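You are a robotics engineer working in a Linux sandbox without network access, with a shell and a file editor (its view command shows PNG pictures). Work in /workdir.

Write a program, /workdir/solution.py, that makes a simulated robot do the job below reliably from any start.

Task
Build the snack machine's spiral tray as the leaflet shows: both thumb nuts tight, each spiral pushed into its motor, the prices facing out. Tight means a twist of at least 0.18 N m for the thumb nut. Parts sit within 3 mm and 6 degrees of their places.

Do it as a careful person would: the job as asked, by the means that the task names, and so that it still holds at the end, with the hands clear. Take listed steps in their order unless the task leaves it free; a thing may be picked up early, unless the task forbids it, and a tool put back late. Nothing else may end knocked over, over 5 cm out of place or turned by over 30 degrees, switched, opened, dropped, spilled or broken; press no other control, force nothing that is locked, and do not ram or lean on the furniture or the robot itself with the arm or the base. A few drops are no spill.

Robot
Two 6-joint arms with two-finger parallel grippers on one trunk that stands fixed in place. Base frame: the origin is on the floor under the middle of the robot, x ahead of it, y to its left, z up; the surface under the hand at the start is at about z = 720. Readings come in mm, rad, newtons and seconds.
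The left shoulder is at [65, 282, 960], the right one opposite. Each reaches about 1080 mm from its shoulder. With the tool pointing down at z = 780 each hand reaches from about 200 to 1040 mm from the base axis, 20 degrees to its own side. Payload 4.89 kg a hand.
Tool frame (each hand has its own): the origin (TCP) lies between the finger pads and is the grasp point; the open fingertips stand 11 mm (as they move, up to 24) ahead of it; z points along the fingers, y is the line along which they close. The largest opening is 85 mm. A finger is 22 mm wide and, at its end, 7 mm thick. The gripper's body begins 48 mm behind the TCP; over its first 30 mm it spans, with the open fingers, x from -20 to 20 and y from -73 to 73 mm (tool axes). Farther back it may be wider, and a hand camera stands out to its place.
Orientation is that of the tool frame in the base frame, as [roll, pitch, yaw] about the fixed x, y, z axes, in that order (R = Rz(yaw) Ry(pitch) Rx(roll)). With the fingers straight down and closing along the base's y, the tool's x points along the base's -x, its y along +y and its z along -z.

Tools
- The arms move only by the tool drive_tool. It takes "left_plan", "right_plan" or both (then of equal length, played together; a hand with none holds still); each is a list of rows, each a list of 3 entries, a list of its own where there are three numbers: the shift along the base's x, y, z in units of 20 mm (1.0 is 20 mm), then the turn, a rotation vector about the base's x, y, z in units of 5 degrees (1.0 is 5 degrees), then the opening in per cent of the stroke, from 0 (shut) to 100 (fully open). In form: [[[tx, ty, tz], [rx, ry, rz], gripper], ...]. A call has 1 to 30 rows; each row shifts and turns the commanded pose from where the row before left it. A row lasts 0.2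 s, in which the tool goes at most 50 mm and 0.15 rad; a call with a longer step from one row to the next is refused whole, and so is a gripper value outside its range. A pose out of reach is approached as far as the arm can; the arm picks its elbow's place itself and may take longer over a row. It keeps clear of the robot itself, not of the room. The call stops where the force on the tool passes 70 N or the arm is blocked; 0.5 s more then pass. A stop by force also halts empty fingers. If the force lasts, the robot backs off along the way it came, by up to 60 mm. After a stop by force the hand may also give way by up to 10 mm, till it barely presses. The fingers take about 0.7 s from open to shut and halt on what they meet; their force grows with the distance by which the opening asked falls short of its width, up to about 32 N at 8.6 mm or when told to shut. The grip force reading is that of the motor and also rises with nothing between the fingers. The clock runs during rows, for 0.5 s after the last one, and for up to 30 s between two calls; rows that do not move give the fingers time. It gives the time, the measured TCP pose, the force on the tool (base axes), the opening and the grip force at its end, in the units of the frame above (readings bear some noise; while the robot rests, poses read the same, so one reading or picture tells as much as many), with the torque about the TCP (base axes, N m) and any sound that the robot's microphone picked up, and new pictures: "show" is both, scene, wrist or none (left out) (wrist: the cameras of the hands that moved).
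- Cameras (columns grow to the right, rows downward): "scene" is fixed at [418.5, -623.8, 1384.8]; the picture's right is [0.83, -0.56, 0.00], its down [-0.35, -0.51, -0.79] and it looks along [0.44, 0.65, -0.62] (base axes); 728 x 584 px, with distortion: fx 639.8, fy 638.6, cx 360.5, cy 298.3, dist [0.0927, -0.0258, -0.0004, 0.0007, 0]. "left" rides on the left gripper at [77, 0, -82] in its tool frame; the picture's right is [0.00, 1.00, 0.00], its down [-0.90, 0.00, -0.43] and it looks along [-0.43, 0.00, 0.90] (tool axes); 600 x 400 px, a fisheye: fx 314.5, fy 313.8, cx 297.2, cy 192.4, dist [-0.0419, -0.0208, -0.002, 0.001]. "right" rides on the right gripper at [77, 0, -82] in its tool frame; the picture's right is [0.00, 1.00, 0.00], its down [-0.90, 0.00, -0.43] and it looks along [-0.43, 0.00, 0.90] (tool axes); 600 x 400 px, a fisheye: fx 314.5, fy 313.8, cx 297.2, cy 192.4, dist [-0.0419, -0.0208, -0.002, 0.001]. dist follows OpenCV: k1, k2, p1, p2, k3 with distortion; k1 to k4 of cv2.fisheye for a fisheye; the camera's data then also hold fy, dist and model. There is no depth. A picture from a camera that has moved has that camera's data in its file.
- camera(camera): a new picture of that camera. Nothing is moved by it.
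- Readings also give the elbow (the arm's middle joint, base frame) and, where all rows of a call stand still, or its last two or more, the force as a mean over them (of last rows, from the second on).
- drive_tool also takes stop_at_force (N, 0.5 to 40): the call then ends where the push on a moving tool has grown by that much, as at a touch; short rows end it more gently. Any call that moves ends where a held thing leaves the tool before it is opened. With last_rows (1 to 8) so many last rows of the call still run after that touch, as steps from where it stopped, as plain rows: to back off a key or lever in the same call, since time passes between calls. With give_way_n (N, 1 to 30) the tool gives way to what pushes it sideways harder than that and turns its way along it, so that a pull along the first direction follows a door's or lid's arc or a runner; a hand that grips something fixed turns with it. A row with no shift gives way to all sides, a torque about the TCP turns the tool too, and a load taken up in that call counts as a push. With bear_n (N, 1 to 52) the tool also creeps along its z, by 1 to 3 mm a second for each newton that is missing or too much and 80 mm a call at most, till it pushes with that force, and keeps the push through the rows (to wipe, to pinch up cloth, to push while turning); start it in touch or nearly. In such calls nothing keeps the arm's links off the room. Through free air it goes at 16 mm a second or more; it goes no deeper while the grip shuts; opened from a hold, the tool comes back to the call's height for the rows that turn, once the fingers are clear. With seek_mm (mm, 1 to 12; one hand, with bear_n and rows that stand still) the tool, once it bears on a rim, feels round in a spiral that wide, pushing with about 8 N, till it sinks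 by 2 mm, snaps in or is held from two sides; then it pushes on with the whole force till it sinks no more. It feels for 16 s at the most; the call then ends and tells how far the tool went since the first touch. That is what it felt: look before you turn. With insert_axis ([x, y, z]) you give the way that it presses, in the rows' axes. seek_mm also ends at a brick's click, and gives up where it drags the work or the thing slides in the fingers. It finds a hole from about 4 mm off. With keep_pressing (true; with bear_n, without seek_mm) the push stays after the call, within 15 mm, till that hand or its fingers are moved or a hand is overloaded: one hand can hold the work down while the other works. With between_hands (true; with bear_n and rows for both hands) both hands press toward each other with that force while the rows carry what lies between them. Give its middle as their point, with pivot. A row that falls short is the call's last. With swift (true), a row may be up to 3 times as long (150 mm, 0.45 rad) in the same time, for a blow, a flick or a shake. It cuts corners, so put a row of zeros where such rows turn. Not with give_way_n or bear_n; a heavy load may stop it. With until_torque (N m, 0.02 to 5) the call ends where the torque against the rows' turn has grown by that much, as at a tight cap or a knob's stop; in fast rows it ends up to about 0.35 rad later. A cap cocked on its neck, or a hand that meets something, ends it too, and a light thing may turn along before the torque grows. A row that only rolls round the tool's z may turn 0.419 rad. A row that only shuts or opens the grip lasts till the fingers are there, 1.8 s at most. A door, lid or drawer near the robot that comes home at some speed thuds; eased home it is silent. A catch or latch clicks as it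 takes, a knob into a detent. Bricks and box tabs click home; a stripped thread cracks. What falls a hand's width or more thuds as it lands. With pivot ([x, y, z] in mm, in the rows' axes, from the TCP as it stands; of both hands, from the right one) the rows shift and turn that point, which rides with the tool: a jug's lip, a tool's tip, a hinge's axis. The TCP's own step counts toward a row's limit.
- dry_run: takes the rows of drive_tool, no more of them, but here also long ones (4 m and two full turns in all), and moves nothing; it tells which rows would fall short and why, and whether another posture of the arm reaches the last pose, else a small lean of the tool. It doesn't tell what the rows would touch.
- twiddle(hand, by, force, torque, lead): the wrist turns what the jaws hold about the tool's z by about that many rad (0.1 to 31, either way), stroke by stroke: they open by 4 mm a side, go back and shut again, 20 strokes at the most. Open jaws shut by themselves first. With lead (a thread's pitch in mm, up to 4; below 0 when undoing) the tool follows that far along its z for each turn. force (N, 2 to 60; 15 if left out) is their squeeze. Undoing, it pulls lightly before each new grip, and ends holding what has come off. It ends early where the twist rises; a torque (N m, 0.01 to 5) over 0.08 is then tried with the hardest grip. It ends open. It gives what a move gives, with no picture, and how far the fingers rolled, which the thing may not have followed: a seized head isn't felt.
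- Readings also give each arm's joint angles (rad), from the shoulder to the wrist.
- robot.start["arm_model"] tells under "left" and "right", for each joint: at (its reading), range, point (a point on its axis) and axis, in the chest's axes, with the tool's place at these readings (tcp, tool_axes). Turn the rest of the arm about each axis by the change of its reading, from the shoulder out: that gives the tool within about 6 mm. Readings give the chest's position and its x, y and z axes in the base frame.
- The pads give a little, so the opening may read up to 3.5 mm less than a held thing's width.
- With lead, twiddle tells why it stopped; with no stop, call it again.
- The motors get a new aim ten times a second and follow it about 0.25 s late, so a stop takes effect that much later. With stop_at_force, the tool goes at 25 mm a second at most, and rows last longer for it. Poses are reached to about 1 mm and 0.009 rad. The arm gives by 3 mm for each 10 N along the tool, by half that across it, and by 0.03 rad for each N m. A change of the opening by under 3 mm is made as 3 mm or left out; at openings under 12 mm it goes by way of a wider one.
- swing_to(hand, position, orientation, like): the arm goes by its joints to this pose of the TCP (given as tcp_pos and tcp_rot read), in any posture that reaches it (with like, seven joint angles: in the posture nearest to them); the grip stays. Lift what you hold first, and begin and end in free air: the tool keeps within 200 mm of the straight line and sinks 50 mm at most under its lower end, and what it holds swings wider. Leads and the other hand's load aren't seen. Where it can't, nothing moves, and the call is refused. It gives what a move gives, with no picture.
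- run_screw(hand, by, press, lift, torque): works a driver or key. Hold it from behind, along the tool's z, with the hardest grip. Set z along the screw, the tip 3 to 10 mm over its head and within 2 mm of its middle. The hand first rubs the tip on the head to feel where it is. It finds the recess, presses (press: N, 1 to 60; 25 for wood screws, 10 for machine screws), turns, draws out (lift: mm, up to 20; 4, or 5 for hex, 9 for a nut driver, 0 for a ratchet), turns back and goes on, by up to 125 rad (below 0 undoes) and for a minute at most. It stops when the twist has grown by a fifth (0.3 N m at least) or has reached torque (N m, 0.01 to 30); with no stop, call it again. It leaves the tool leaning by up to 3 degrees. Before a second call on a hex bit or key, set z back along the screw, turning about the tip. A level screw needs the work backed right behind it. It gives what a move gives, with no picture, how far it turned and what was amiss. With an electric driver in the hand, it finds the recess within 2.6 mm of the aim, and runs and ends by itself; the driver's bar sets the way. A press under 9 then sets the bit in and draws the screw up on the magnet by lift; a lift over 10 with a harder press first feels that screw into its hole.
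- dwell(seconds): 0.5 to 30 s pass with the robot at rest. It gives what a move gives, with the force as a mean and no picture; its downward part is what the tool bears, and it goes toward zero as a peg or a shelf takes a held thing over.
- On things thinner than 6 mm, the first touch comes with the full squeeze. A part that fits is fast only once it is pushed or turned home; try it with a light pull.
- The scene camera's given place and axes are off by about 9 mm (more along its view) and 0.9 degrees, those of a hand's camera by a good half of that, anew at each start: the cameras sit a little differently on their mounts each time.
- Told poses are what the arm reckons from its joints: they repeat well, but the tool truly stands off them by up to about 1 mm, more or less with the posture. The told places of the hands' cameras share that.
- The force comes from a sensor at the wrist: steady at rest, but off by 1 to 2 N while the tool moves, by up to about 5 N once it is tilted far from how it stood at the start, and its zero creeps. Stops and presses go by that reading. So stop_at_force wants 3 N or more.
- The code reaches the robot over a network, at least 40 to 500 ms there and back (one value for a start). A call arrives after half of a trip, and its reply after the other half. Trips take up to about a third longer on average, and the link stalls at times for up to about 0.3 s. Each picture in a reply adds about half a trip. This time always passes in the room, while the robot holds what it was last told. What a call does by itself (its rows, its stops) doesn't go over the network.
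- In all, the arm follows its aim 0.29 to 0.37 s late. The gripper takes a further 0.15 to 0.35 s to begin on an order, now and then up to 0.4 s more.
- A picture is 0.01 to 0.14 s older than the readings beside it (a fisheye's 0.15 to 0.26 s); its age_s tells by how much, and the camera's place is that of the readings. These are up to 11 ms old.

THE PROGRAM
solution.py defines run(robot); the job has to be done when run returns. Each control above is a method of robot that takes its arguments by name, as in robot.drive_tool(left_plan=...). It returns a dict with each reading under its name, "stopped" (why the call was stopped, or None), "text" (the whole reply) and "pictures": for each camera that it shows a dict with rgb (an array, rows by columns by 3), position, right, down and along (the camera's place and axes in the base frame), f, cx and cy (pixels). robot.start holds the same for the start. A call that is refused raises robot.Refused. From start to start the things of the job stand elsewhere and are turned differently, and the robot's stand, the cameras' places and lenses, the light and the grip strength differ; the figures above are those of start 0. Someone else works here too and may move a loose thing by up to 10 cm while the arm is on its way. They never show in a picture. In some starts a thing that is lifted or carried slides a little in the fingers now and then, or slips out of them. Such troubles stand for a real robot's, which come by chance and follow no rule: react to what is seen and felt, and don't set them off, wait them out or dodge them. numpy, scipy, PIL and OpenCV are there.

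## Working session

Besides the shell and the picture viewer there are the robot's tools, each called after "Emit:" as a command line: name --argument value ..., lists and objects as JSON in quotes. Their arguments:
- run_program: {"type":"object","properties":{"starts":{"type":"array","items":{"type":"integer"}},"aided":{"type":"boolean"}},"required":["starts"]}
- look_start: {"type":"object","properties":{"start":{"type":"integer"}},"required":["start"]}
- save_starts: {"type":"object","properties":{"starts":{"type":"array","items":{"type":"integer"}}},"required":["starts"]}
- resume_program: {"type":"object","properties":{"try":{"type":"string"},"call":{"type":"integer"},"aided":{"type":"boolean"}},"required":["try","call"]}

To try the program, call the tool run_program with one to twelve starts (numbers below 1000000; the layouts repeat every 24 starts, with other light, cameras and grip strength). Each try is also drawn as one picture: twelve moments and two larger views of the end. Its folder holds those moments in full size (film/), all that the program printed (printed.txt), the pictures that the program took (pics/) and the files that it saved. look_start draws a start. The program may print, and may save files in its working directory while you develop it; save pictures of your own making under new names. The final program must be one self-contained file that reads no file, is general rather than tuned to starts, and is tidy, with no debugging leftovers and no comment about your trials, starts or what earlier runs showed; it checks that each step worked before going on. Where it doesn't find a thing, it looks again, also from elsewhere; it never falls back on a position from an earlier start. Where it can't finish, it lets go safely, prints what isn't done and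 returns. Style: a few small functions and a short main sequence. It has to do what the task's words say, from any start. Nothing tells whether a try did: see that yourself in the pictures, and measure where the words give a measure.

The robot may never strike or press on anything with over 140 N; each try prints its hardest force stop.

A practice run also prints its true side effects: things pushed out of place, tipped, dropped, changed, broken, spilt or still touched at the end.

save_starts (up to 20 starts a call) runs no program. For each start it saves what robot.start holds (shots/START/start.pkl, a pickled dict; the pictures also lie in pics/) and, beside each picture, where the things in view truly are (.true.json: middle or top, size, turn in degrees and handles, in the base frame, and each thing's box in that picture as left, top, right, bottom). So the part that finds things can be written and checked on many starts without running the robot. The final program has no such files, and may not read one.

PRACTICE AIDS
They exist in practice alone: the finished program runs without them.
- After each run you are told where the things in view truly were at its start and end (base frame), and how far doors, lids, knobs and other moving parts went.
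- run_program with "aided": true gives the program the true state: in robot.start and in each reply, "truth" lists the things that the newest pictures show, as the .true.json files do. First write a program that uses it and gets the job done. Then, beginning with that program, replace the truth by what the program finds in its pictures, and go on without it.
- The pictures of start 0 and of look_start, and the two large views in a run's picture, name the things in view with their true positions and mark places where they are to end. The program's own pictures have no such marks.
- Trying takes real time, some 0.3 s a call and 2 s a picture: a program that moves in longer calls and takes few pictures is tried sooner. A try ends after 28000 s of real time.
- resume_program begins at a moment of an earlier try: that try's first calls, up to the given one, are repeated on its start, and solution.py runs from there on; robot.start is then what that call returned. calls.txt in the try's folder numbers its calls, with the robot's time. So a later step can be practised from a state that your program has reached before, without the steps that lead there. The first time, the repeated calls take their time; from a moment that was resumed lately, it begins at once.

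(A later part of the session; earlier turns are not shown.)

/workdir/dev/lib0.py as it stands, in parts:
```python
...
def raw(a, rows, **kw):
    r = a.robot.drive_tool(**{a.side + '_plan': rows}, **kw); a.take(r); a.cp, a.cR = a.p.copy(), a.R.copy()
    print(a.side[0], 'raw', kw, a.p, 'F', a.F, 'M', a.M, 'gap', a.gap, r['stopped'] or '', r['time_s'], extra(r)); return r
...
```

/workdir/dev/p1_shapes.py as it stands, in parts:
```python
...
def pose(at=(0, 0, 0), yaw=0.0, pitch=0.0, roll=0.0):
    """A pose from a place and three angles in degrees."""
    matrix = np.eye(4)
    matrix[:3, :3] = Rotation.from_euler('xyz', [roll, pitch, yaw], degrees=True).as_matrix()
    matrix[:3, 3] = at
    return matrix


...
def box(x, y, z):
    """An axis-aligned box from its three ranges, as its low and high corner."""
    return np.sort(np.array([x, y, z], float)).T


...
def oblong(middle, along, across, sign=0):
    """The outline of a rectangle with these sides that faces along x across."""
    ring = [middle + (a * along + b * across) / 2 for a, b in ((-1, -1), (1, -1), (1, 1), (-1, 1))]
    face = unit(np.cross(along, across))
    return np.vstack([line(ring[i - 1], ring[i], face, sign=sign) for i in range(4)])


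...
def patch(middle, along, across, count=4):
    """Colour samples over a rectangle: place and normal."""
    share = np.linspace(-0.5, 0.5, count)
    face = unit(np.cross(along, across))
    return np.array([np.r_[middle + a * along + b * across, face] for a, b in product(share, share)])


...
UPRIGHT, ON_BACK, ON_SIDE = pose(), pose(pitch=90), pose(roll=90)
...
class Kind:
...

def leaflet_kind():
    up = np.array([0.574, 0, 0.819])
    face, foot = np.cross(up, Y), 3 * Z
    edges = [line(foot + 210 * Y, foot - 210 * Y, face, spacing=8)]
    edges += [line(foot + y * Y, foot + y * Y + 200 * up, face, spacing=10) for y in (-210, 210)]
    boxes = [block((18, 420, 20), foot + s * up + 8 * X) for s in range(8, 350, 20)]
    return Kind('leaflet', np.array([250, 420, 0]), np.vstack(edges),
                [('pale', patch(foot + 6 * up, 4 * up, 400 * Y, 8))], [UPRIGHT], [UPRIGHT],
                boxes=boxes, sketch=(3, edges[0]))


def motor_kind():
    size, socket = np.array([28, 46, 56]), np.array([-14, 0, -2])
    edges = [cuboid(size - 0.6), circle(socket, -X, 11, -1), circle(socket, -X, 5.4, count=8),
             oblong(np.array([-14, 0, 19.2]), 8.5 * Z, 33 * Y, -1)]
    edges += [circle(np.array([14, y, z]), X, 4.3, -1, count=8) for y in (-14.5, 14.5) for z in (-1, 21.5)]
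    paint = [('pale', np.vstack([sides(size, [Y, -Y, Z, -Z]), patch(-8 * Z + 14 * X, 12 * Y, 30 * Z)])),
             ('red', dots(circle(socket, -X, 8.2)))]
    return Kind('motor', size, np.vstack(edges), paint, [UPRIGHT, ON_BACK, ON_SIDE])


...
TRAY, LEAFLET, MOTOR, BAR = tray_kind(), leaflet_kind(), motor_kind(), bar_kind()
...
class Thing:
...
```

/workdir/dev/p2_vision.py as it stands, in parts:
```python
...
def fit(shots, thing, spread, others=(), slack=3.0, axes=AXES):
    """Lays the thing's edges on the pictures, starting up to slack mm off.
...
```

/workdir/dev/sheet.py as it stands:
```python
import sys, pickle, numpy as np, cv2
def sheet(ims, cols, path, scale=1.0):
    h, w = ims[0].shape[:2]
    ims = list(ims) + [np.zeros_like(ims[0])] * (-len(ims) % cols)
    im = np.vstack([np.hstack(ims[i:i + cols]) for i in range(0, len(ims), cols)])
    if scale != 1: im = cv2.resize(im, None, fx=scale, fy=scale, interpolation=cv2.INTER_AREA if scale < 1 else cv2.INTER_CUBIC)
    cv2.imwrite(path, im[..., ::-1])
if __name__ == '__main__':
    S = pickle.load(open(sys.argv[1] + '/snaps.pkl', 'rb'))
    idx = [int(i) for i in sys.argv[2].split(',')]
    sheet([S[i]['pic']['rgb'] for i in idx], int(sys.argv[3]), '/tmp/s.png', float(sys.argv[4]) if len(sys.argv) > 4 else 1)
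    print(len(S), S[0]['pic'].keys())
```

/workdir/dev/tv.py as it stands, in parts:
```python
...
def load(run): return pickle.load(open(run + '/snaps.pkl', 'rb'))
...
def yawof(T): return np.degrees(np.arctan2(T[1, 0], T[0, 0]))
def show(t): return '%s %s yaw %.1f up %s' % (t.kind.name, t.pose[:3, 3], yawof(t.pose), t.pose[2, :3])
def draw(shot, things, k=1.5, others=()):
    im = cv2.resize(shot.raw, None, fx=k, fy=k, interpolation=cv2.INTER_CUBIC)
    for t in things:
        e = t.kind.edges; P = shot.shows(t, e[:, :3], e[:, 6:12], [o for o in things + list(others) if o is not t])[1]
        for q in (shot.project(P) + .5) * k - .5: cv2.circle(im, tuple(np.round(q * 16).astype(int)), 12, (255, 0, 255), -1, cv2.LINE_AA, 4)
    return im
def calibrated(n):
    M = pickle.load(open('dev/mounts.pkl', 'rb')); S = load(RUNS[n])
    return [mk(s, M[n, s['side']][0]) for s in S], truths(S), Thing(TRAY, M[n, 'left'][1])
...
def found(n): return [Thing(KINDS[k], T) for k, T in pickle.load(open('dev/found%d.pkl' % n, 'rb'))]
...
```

```bash
cd /workdir && cat dev/tv.py dev/t_det.py dev/t_cal.py dev/lib0.py; nproc; free -g
```

```text
import sys, glob, pickle, json, time
sys.path.insert(0, 'dev')
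exec(open('dev/p1_shapes.py').read() + open('dev/p2_vision.py').read())
from sheet import sheet
np.set_printoptions(precision=2, suppress=True, linewidth=170)
RUNS = {0: 'runs/006_start0', **{int(d.split('start')[1]): d for d in glob.glob('runs/007*')}}
def mk(s, mount=np.eye(4)):
    T = np.eye(4); T[:3, :3], T[:3, 3] = s['R'], s['p']
    sh = Shot(s['pic'], T, s['gap'], mount); sh.side, sh.name, sh.raw, sh.snap = s['side'], s['name'], s['pic']['rgb'], s
    return sh
def load(run): return pickle.load(open(run + '/snaps.pkl', 'rb'))
KN = {'spiral tray': TRAY, 'spiral motor': MOTOR, 'clamp bar': BAR, 'wire spiral': SPIRAL, 'lane divider': DIVIDER, **{c + ' price tag': k for c, k in TAGS.items()}}
def truths(snaps):
    out = []
    for s in snaps:
        for t in s['truth'] or []:
            if t['name'] not in KN: continue
            k = KN[t['name']]; T = pose(t['centre'], t['yaw'] + 90)
            if k is TRAY: T = pose([*t['centre'][:2], 720], t['yaw'] + 90) 
            if k is SPIRAL: T = T @ pose((-7.5, 0, 0))
            if not any(o.kind is k and norm(o.pose[:3, 3] - T[:3, 3]) < 8 for o in out): out.append(Thing(k, T))
    return out
def yawof(T): return np.degrees(np.arctan2(T[1, 0], T[0, 0]))
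def show(t): return '%s %s yaw %.1f up %s' % (t.kind.name, t.pose[:3, 3], yawof(t.pose), t.pose[2, :3])
def draw(shot, things, k=1.5, others=()):
    im = cv2.resize(shot.raw, None, fx=k, fy=k, interpolation=cv2.INTER_CUBIC)
    for t in things:
        e = t.kind.edges; P = shot.shows(t, e[:, :3], e[:, 6:12], [o for o in things + list(others) if o is not t])[1]
        for q in (shot.project(P) + .5) * k - .5: cv2.circle(im, tuple(np.round(q * 16).astype(int)), 12, (255, 0, 255), -1, cv2.LINE_AA, 4)
    return im
def calibrated(n):
    M = pickle.load(open('dev/mounts.pkl', 'rb')); S = load(RUNS[n])
    return [mk(s, M[n, s['side']][0]) for s in S], truths(S), Thing(TRAY, M[n, 'left'][1])
KINDS = {k.name: k for k in [TRAY, LEAFLET, MOTOR, BAR, NUT, SPIRAL, DIVIDER, *TAGS.values()]}
def found(n): return [Thing(KINDS[k], T) for k, T in pickle.load(open('dev/found%d.pkl' % n, 'rb'))]
def crop(shot, things, at, r=60, k=3, others=()):
    return cv2.getRectSubPix(draw(shot, things, k, others), (int(2 * r * k), int(2 * r * k)), tuple((shot.project(np.array(at, float)[None])[0] + .5) * k - .5))
exec(open('dev/tv.py').read())
cv2.setNumThreads(1)
COUNT={LEAFLET:1,BAR:1,DIVIDER:3,**{k:1 for k in TAGS.values()},MOTOR:4,NUT:2,SPIRAL:4}
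for n in map(int,sys.argv[1].split(',')):
    shots,TT,tray=calibrated(n); t0=time.time(); ov=Overview([s for s in shots if s.name=='survey']); known=[tray]; line=[]
    for k,c in COUNT.items():
        F=detect(ov,k,c,known,k.rests[:1]); known+=F[:c]
        def mark(f):
            d=[t for t in TT if t.kind is k and norm(t.pose[:3,3]-f.pose[:3,3])<6]
            return '' if d and (d[0].pose[:3,0]@f.pose[:3,0]>.99 and f.pose[2,2]>.9 or k in(BAR,DIVIDER,SPIRAL)) else '!' if d else '?'
        line.append(k.name[:3]+' '+' '.join('%.0f%s'%(100*f.score,mark(f) if k not in(NUT,LEAFLET) and i<c else '') for i,f in enumerate(F[:c]))+' |%.0f'%(100*F[c].score if len(F)>c else 0))
    print(n,'; '.join(line),round(time.time()-t0),flush=True)
    pickle.dump([(t.kind.name,t.pose) for t in known],open('dev/found%d.pkl'%n,'wb'))
exec(open('dev/tv.py').read())
M={}
for n in sorted(RUNS):
    S=load(RUNS[n]); tray=[t for t in truths(S) if t.kind is TRAY][0]; out=[]
    for side in ('left','right'):
        shots=[mk(s) for s in S if s['side']==side and s['name']=='tray']
        t0=time.time(); guess=Overview(shots[:1]).proposals(TRAY,UPRIGHT,1)[0]
        mount,T,res=calibrate(shots,Thing(TRAY,guess)); M[n,side]=mount,T
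        print(n,side[0],'guess',offset(T,guess)[[0,1,5]]*[1,1,57],'vs truth',offset(tray.pose,T)[[0,1,5]]*[1,1,57],'mount',offset(UPRIGHT,mount)*[1,1,1,57,57,57],round(res,2),round(time.time()-t0,1))
pickle.dump(M,open('dev/mounts.pkl','wb'))
import numpy as np, cv2, pickle
from scipy.spatial.transform import Rotation as Rot

def down(yaw, pitch=0.0, roll=0.0):
    return (Rot.from_euler('z', yaw) * Rot.from_euler('y', -pitch) * Rot.from_euler('x', roll)).as_matrix() @ np.diag([-1., 1, -1])

def reach(side, p, R):
    s = 1 if side == 'left' else -1
    W = np.array(p, float) - 242 * R[:, 2] - [60, 420 * s, 960]
    h = np.arctan2(W[1], W[0]) + s * np.arcsin(134 / np.hypot(W[0], W[1]))
    n, f = np.array([-np.sin(h), np.cos(h), 0]), np.array([np.cos(h), np.sin(h), 0])
    a = np.cross(R[:, 2], n); a /= np.linalg.norm(a)
    E = W - 100 * a
    return np.hypot(E @ f, E[2]), np.arctan2(np.cross(a, -R[:, 0]) @ -R[:, 2], a @ -R[:, 0])

def orient(side, p, z, q):
    s = 1 if side == 'left' else -1
    z = z / np.linalg.norm(z)
    W = np.array(p, float) - 242 * z - [60, 420 * s, 960]
    h = np.arctan2(W[1], W[0]) + s * np.arcsin(134 / np.hypot(W[0], W[1]))
    a = np.cross(z, [-np.sin(h), np.cos(h), 0]); a /= np.linalg.norm(a)
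    x = -Rot.from_rotvec(-z * q).apply(a)
    return np.array([x, np.cross(z, x), z]).T

class Arm:
    def __init__(s, robot, side):
        s.robot, s.side, s.grip = robot, side, 100
        s.take(robot.start)
        s.cp, s.cR = s.p.copy(), s.R.copy()
    def take(s, r):
        s.r = r
        s.p = np.array(r[s.side + '_tcp_pos'], float)
        s.R = Rot.from_euler('xyz', r[s.side + '_tcp_rot']).as_matrix()
        s.F = np.array(r[s.side + '_contact_force']); s.M = np.array(r[s.side + '_moment']); s.gap = r[s.side + '_finger_gap']
    def go(s, p, R=None, step=45, rest=0, **kw):
        R = s.cR if R is None else R
        d = np.array(p, float) - s.cp
        q0, q1 = reach(s.side, s.cp, s.cR)[1], reach(s.side, p, R)[1]
        w = np.linalg.norm(Rot.from_matrix(R @ s.cR.T).as_rotvec())
        if abs(q1 - q0) > 1: w = abs(q1 - q0) + 0.8
        n = max(1, int(np.ceil(np.linalg.norm(d) / step)), int(np.ceil(w / 0.11)))
        Rs = [orient(s.side, s.cp + d * t, s.cR[:, 2] * (1 - t) + R[:, 2] * t, q0 + (q1 - q0) * t) for t in np.linspace(0, 1, n + 1)]
        rows = [[list(d / n / 20), list(Rot.from_matrix(b @ a.T).as_rotvec(degrees=True) / 5), s.grip] for a, b in zip(Rs, Rs[1:])] + [[[0, 0, 0], [0, 0, 0], s.grip]] * rest
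        while rows:
            r = s.robot.drive_tool(**{s.side + '_plan': rows[:30]}, **kw)
            rows = rows[30:]
            if r['stopped']: break
        s.take(r)
        s.cp, s.cR = (np.array(p, float), R) if not r['stopped'] else (s.p.copy(), s.R.copy())
        print(s.side[0], np.round(p, 1), 'err', np.round(s.p - p, 1), np.round(np.degrees(Rot.from_matrix(s.R @ R.T).as_rotvec()), 1), 'F', s.F, 'M', s.M, 'gap', s.gap, r['stopped'] or '', r['time_s'], extra(r) or '')
        return r
    def jaws(s, mm):
        s.grip = float(np.clip(mm / 0.85, 0, 100))
        return s.go(s.cp)
    def wait(s, t=0.5):
        s.take(s.robot.dwell(seconds=t)); print('   dwell', s.p, s.F, s.M, s.gap)
SNAPS = []
def snap(a, name):
    r = a.robot.camera(camera=a.side)
    SNAPS.append(dict(name=name, side=a.side, p=a.p, R=a.R, gap=a.gap, pic=r['pictures'][a.side], truth=r.get('truth')))
    pickle.dump(SNAPS, open('snaps.pkl', 'wb'))
def view(a, target, yaw, dist, name, pitch=0.0, roll=0.0):
    R = down(yaw, pitch, roll)
    p = np.array(target, float) - R @ ([77, 0, -82] + dist * np.array([-0.33, 0, 0.944]))
    D, q = reach(a.side, p, R)
    if D > 808 or abs(q) > 3: print('skip', name, p, D, q); return
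    a.go([a.cp[0], a.cp[1], max(a.cp[2], 880)]) if a.cp[2] < 870 else None
    if p[2] < 870: a.go([p[0], p[1], 880], R)
    a.go(p, R, rest=3); print('   reach', round(D), round(q, 2), a.r[a.side + '_joint angles']); snap(a, name)

def extra(r):
    return [l for l in r['text'].split('\n') if not l.startswith(('left_', 'right_', 'chest', 'time_s', 'left joints', 'right joints', 'stopped'))]
def tr(x, y, yaw):
    R = Rot.from_euler('z', yaw, degrees=True).as_matrix()
    return lambda a, b, c: np.array([x, y, 720.]) + R @ [a, b, c]

rad = np.radians
def raw(a, rows, **kw):
    r = a.robot.drive_tool(**{a.side + '_plan': rows}, **kw); a.take(r); a.cp, a.cR = a.p.copy(), a.R.copy()
    print(a.side[0], 'raw', kw, a.p, 'F', a.F, 'M', a.M, 'gap', a.gap, r['stopped'] or '', r['time_s'], extra(r)); return r
def still(a, n=1): return [[[0, 0, 0], [0, 0, 0], a.grip]] * n
def settle(a, p, R):
    for _ in range(2):
        a.cp, a.cR = a.p.copy(), a.R.copy(); a.go(p, R, rest=2)
2
               total        used        free      shared  buff/cache   available
Mem:               3           0           3           0           0           3
Swap:              0           0           0
```

View /workdir/start0/pics/000_scene.png

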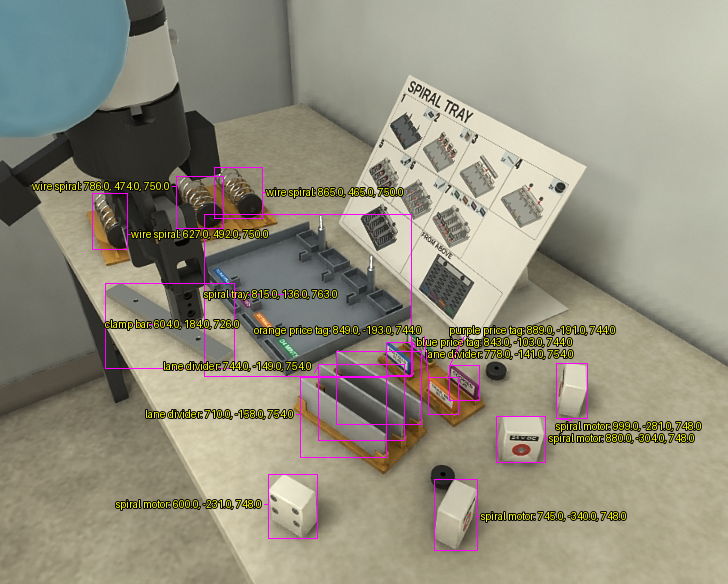

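```bash
cd /workdir && cat dev/sheet.py; ls runs/007_start11 runs/007_start11/pics | head -50; python - <<'E'
exec(open('dev/tv.py').read())
shots,TT,tray=calibrated(11)
ims=[s.raw for s in shots if s.name=='survey']
print(len(ims)); sheet(ims,3,'/tmp/s.png')
E
```

```text
import sys, pickle, numpy as np, cv2
def sheet(ims, cols, path, scale=1.0):
    h, w = ims[0].shape[:2]
    ims = list(ims) + [np.zeros_like(ims[0])] * (-len(ims) % cols)
    im = np.vstack([np.hstack(ims[i:i + cols]) for i in range(0, len(ims), cols)])
    if scale != 1: im = cv2.resize(im, None, fx=scale, fy=scale, interpolation=cv2.INTER_AREA if scale < 1 else cv2.INTER_CUBIC)
    cv2.imwrite(path, im[..., ::-1])
if __name__ == '__main__':
    S = pickle.load(open(sys.argv[1] + '/snaps.pkl', 'rb'))
    idx = [int(i) for i in sys.argv[2].split(',')]
    sheet([S[i]['pic']['rgb'] for i in idx], int(sys.argv[3]), '/tmp/s.png', float(sys.argv[4]) if len(sys.argv) > 4 else 1)
    print(len(S), S[0]['pic'].keys())
runs/007_start11:
calls.txt
film
film.png
pics
printed.txt
snaps.pkl
solution.py

runs/007_start11/pics:
000_left.json
000_left.png
000_right.json
000_right.png
000_scene.json
000_scene.png
003_left.json
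003_left.png
006_left.json
006_left.png
008_left.json
008_left.png
011_left.json
011_left.png
015_left.json
015_left.png
019_left.json
019_left.png
023_left.json
023_left.png
025_left.json
025_left.png
028_left.json
028_left.png
030_left.json
030_left.png
034_right.json
034_right.png
037_right.json
037_right.png
041_right.json
041_right.png
045_right.json
045_right.png
049_right.json
049_right.png
051_right.json
051_right.png
054_right.json
054_right.png
11
```

View /tmp/s.png

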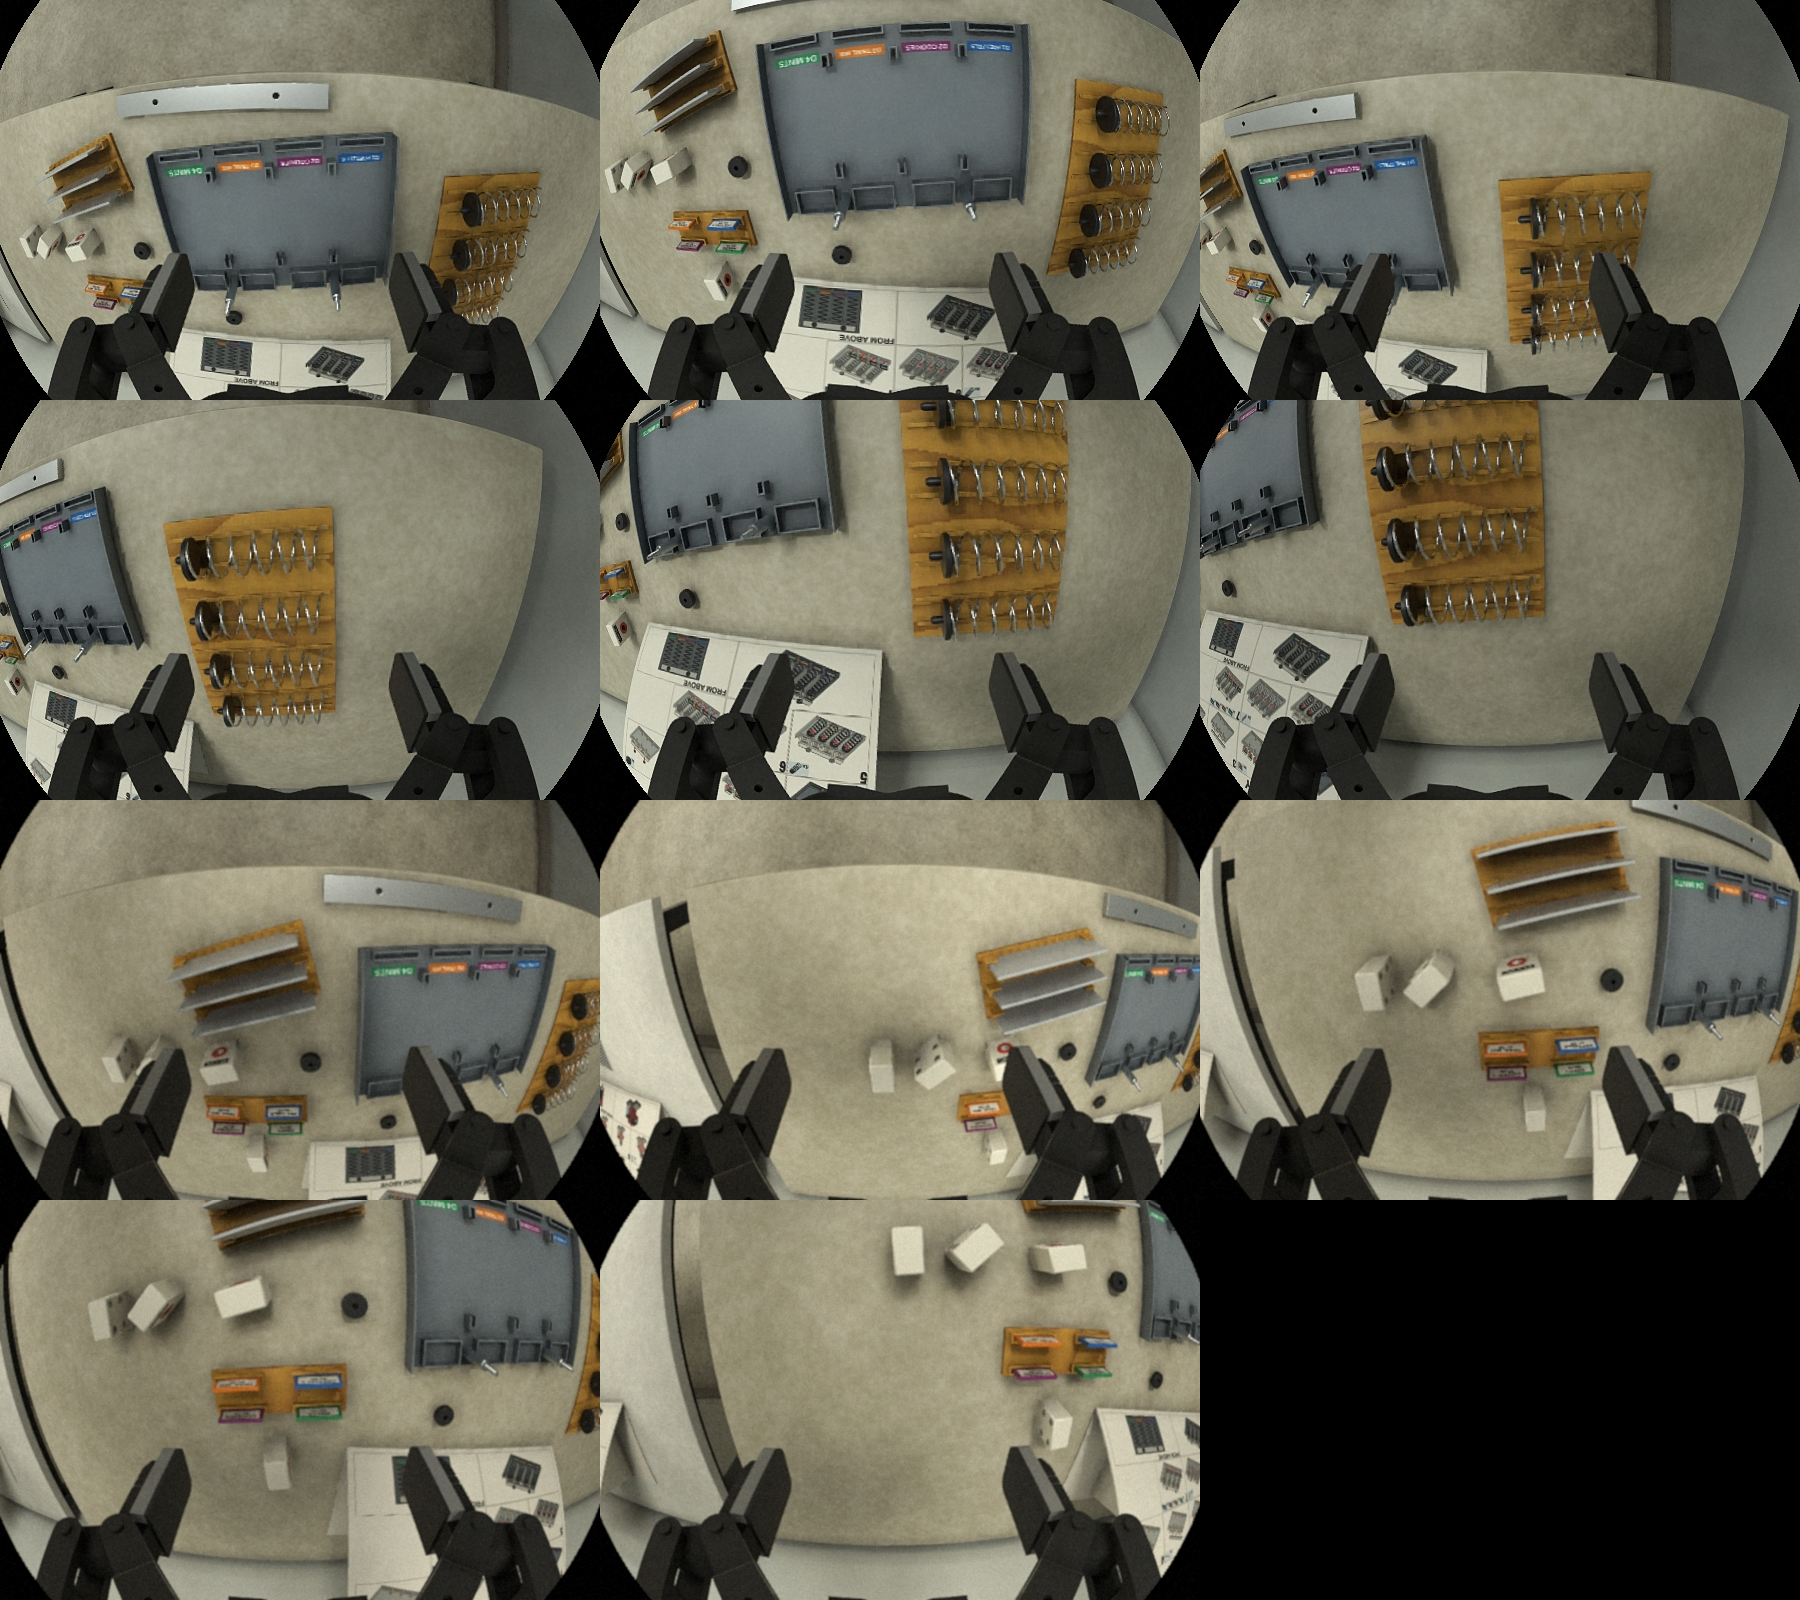

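```bash
cd /workdir && python - <<'E'
import re
s=open('dev/p1_shapes.py').read()
a=s.index('def leaflet_kind'); b=s.index('def motor_kind')
s=s[:a]+'''def leaflet_kind():
    up = np.array([0.423, 0, 0.906])
    face, plan = np.cross(up, Y), 46 * up - 103.5 * Y
    edges = [oblong(148 * up, 296 * up, 420 * Y)[::3], oblong(plan, 70 * up, 93 * Y, -1)]
    paint = [('pale', patch(50 * up - 10 * Y, 70 * up, 60 * Y)), ('print', patch(plan, 55 * up, 75 * Y))]
    boxes = [box((s * up[0], s * up[0] + 20), (-210, 210), (0, (s + 20) * up[2])) for s in range(0, 290, 20)]
    return Kind('leaflet', np.array([250, 420, 0]), np.vstack(edges), paint, [UPRIGHT], [UPRIGHT], boxes=boxes)


'''+s[b:]
open('dev/p1_shapes.py','w').write(s)
s=open('dev/p2_vision.py').read()
s=s.replace("           'wood':","           'print': ((0, 0.05, -0.6), (0.15, 0.15, 0.5)),\n           'wood':")
open('dev/p2_vision.py','w').write(s)
E
python - <<'E'
exec(open('dev/tv.py').read())
ims=[]
for n in (0,1,2,3,4,9,10,11,13,14,16,19,22):
    shots,TT,tray=calibrated(n); L=[t for t in found(n) if t.kind is LEAFLET][0]
    S=[s for s in shots if s.name=='survey']
    if L.pose[0,3]<900 or abs(yawof(L.pose))>15: print(n,'bad',show(L)); continue
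    L.pose[2,3]=720
    L2=Thing(LEAFLET,L.pose); 
    import copy
    L3,sh=fit(S,L2,(8,8,3,.001,.1,.1),slack=8); L3,sh=fit(S,L3,(8,8,3,.001,.1,.1),slack=3)
    print(n,show(L3),round(sh,2), np.degrees(np.arcsin(L3.pose[2,0])))
    ims.append(draw(S[4],[L3],1)); ims.append(draw(S[9],[L3],1))
sheet(ims[:6],3,'/tmp/s.png')
E
```

```text
0 bad leaflet [529.8  -10.5  720.15] yaw 0.0 up [-0. -0.  1.]
1 leaflet [949.8   19.47 723.89] yaw 5.4 up [-0.07  0.    1.  ] 0.71 -3.987397618147006
2 leaflet [1041.57  189.73  724.27] yaw -8.5 up [-0.06 -0.    1.  ] 0.73 -3.5163371019051453
3 bad leaflet [795.37 394.48 722.18] yaw -98.4 up [-0. -0.  1.]
4 bad leaflet [ 529.91 -369.23  718.36] yaw -179.3 up [0. 0. 1.]
9 bad leaflet [ 753.46 -603.94  711.06] yaw -89.8 up [ 0. -0.  1.]
10 bad leaflet [579.28 125.87 716.71] yaw 0.0 up [ 0. -0.  1.]
11 bad leaflet [577.11 -56.8  725.47] yaw -0.0 up [ 0. -0.  1.]
13 leaflet [1031.75  167.27  725.23] yaw 5.6 up [-0.05  0.    1.  ] 0.81 -3.149859414781124
14 bad leaflet [531.39  43.86 716.92] yaw -0.2 up [-0.  0.  1.]
16 leaflet [1034.89  230.9   723.4 ] yaw 5.7 up [-0.06  0.    1.  ] 0.74 -3.1597950266454125
19 leaflet [1041.01  127.23  726.03] yaw 9.8 up [-0.05  0.    1.  ] 0.76 -2.595365138367174
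22 leaflet [1038.51  112.51  724.57] yaw -1.5 up [-0.05 -0.    1.  ] 0.68 -2.8919932930565557
```

View /tmp/s.png

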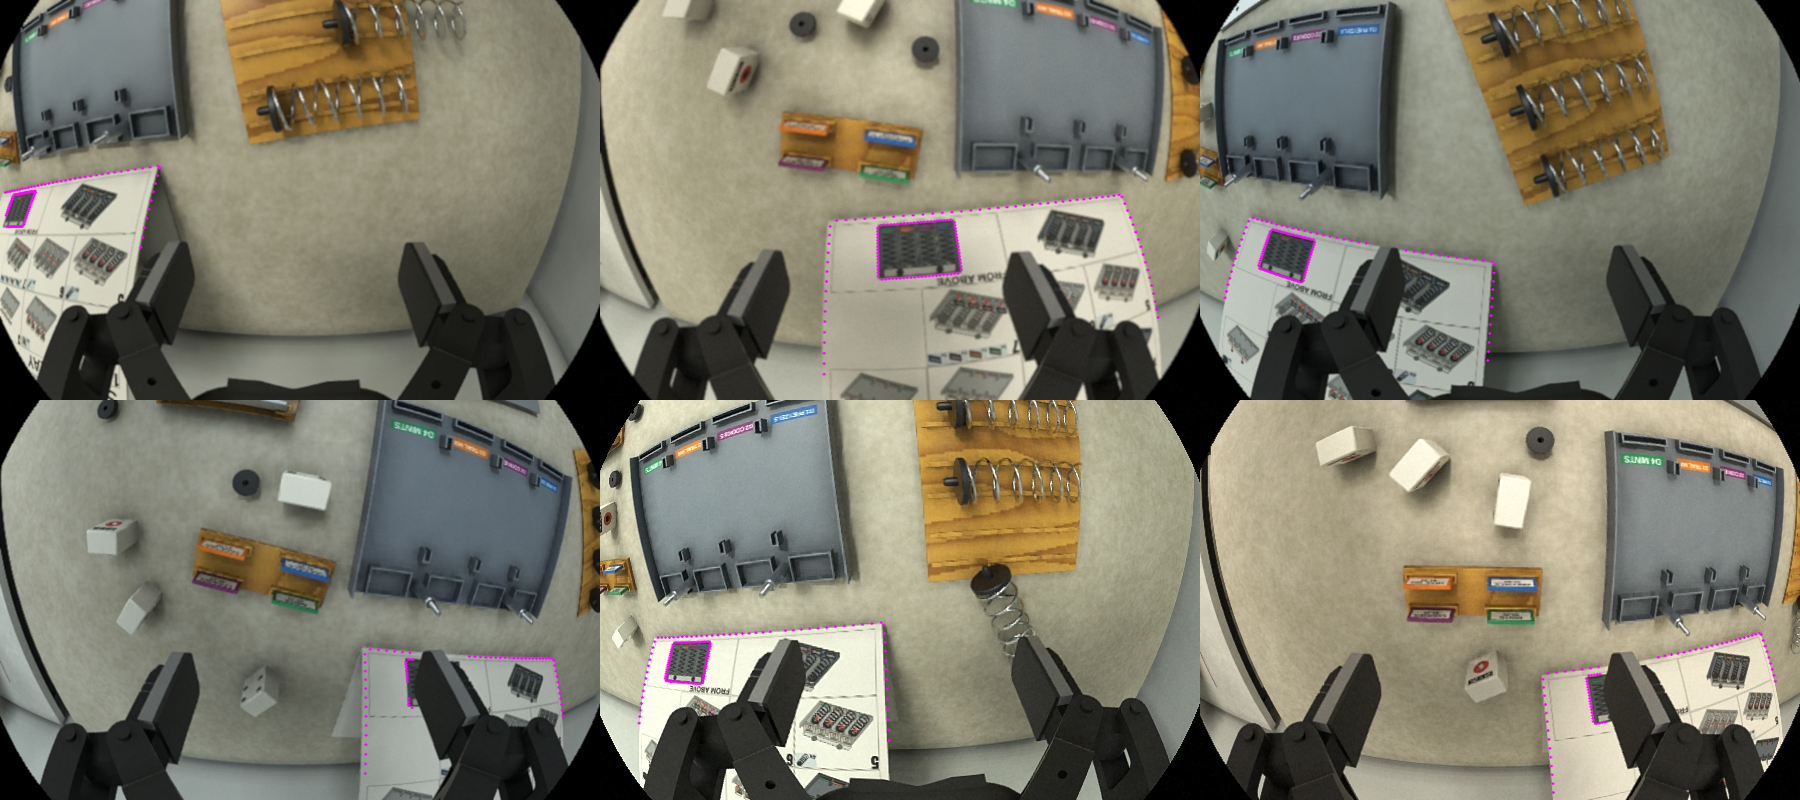

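```bash
cd /workdir && python - <<'E'
exec(open('dev/tv.py').read())
# ranges of truth
import collections
R=collections.defaultdict(list)
for f in glob.glob('shots/*/pics/*.true.json')+glob.glob('shots/*/*.true.json'):
    J=json.load(open(f)); J=J if isinstance(J,list) else J.get('things',J)
    for t in J: R[t['name']].append(t.get('centre') or t.get('top'))
for k,v in R.items(): v=np.array(v); print(k,len(v),v.min(0),v.max(0))
# colours
for n in (0,1,2,3,4,9,10,11,13,14,16,19,22):
    shots,TT,tray=calibrated(n)
    out=[]
    for s in (shots[4],[q for q in shots if q.side=='right'][2]):
        sh=s.shades.reshape(-1,3); m=(sh[:,1]<-.35)&(sh[:,0]>.1)&(s.raw.reshape(-1,3).max(1)>40)
        out.append(np.percentile(sh[m],[10,50,90],axis=0).T.round(2).tolist())
    print(n,out)
E
```

```text
spiral tray 72 [767. 112. 763.] [892. 230. 763.]
spiral motor 288 [ 574. -390.  748.] [1065.  -13.  748.]
clamp bar 72 [589.  88. 726.] [715. 252. 726.]
wire spiral 288 [607. 401. 744.] [1109.  574.  750.]
lane divider 216 [ 576. -208.  754.] [778. -56. 754.]
blue price tag 72 [ 807. -113.  744.] [946.  -1. 744.]
purple price tag 72 [ 846. -208.  744.] [965. -77. 744.]
orange price tag 72 [ 806. -202.  744.] [925. -87. 744.]
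0 [[[0.23, 0.27, 0.33], [-0.6, -0.5, -0.4], [-1.3, -0.69, -0.36]], [[0.21, 0.26, 0.36], [-0.61, -0.48, -0.38], [-1.17, -0.85, -0.41]]]
1 [[[0.23, 0.27, 0.43], [-0.65, -0.53, -0.38], [-0.92, -0.51, -0.26]], [[0.22, 0.26, 0.32], [-0.61, -0.48, -0.38], [-1.05, -0.77, -0.38]]]
2 [[[0.23, 0.28, 0.42], [-0.65, -0.53, -0.39], [-0.97, -0.53, -0.27]], [[0.21, 0.25, 0.3], [-0.61, -0.45, -0.37], [-1.06, -0.78, -0.33]]]
3 [[[0.23, 0.28, 0.39], [-0.66, -0.53, -0.4], [-1.24, -0.65, -0.27]], [[0.21, 0.26, 0.42], [-0.63, -0.48, -0.37], [-1.25, -0.81, -0.21]]]
4 [[[0.22, 0.26, 0.35], [-0.64, -0.51, -0.38], [-1.25, -0.53, -0.24]], [[0.21, 0.26, 0.34], [-0.65, -0.5, -0.39], [-1.16, -0.84, -0.37]]]
9 [[[0.22, 0.27, 0.41], [-0.6, -0.5, -0.39], [-1.16, -0.71, -0.4]], [[0.21, 0.25, 0.29], [-0.57, -0.47, -0.39], [-1.3, -0.86, -0.5]]]
10 [[[0.23, 0.27, 0.38], [-0.61, -0.49, -0.38], [-1.31, -0.63, -0.2]], [[0.21, 0.25, 0.34], [-0.56, -0.44, -0.37], [-1.1, -0.74, -0.26]]]
11 [[[0.22, 0.27, 0.39], [-0.62, -0.49, -0.4], [-1.29, -0.75, -0.26]], [[0.2, 0.26, 0.36], [-0.63, -0.48, -0.37], [-1.08, -0.71, -0.33]]]
13 [[[0.22, 0.27, 0.4], [-0.66, -0.53, -0.4], [-1.21, -0.57, -0.27]], [[0.21, 0.26, 0.36], [-0.66, -0.48, -0.38], [-1.34, -0.91, -0.26]]]
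14 [[[0.23, 0.27, 0.4], [-0.62, -0.5, -0.39], [-1.2, -0.59, -0.31]], [[0.23, 0.27, 0.32], [-0.63, -0.5, -0.4], [-1.09, -0.8, -0.42]]]
16 [[[0.22, 0.27, 0.39], [-0.64, -0.51, -0.39], [-1.13, -0.57, -0.25]], [[0.21, 0.25, 0.31], [-0.61, -0.45, -0.37], [-1.17, -0.8, -0.35]]]
19 [[[0.23, 0.28, 0.45], [-0.67, -0.53, -0.4], [-1.25, -0.64, -0.32]], [[0.22, 0.26, 0.3], [-0.65, -0.5, -0.4], [-1.29, -0.92, -0.59]]]
22 [[[0.23, 0.28, 0.41], [-0.66, -0.53, -0.39], [-1.1, -0.58, -0.3]], [[0.21, 0.26, 0.45], [-0.66, -0.49, -0.37], [-1.32, -0.91, -0.37]]]
```

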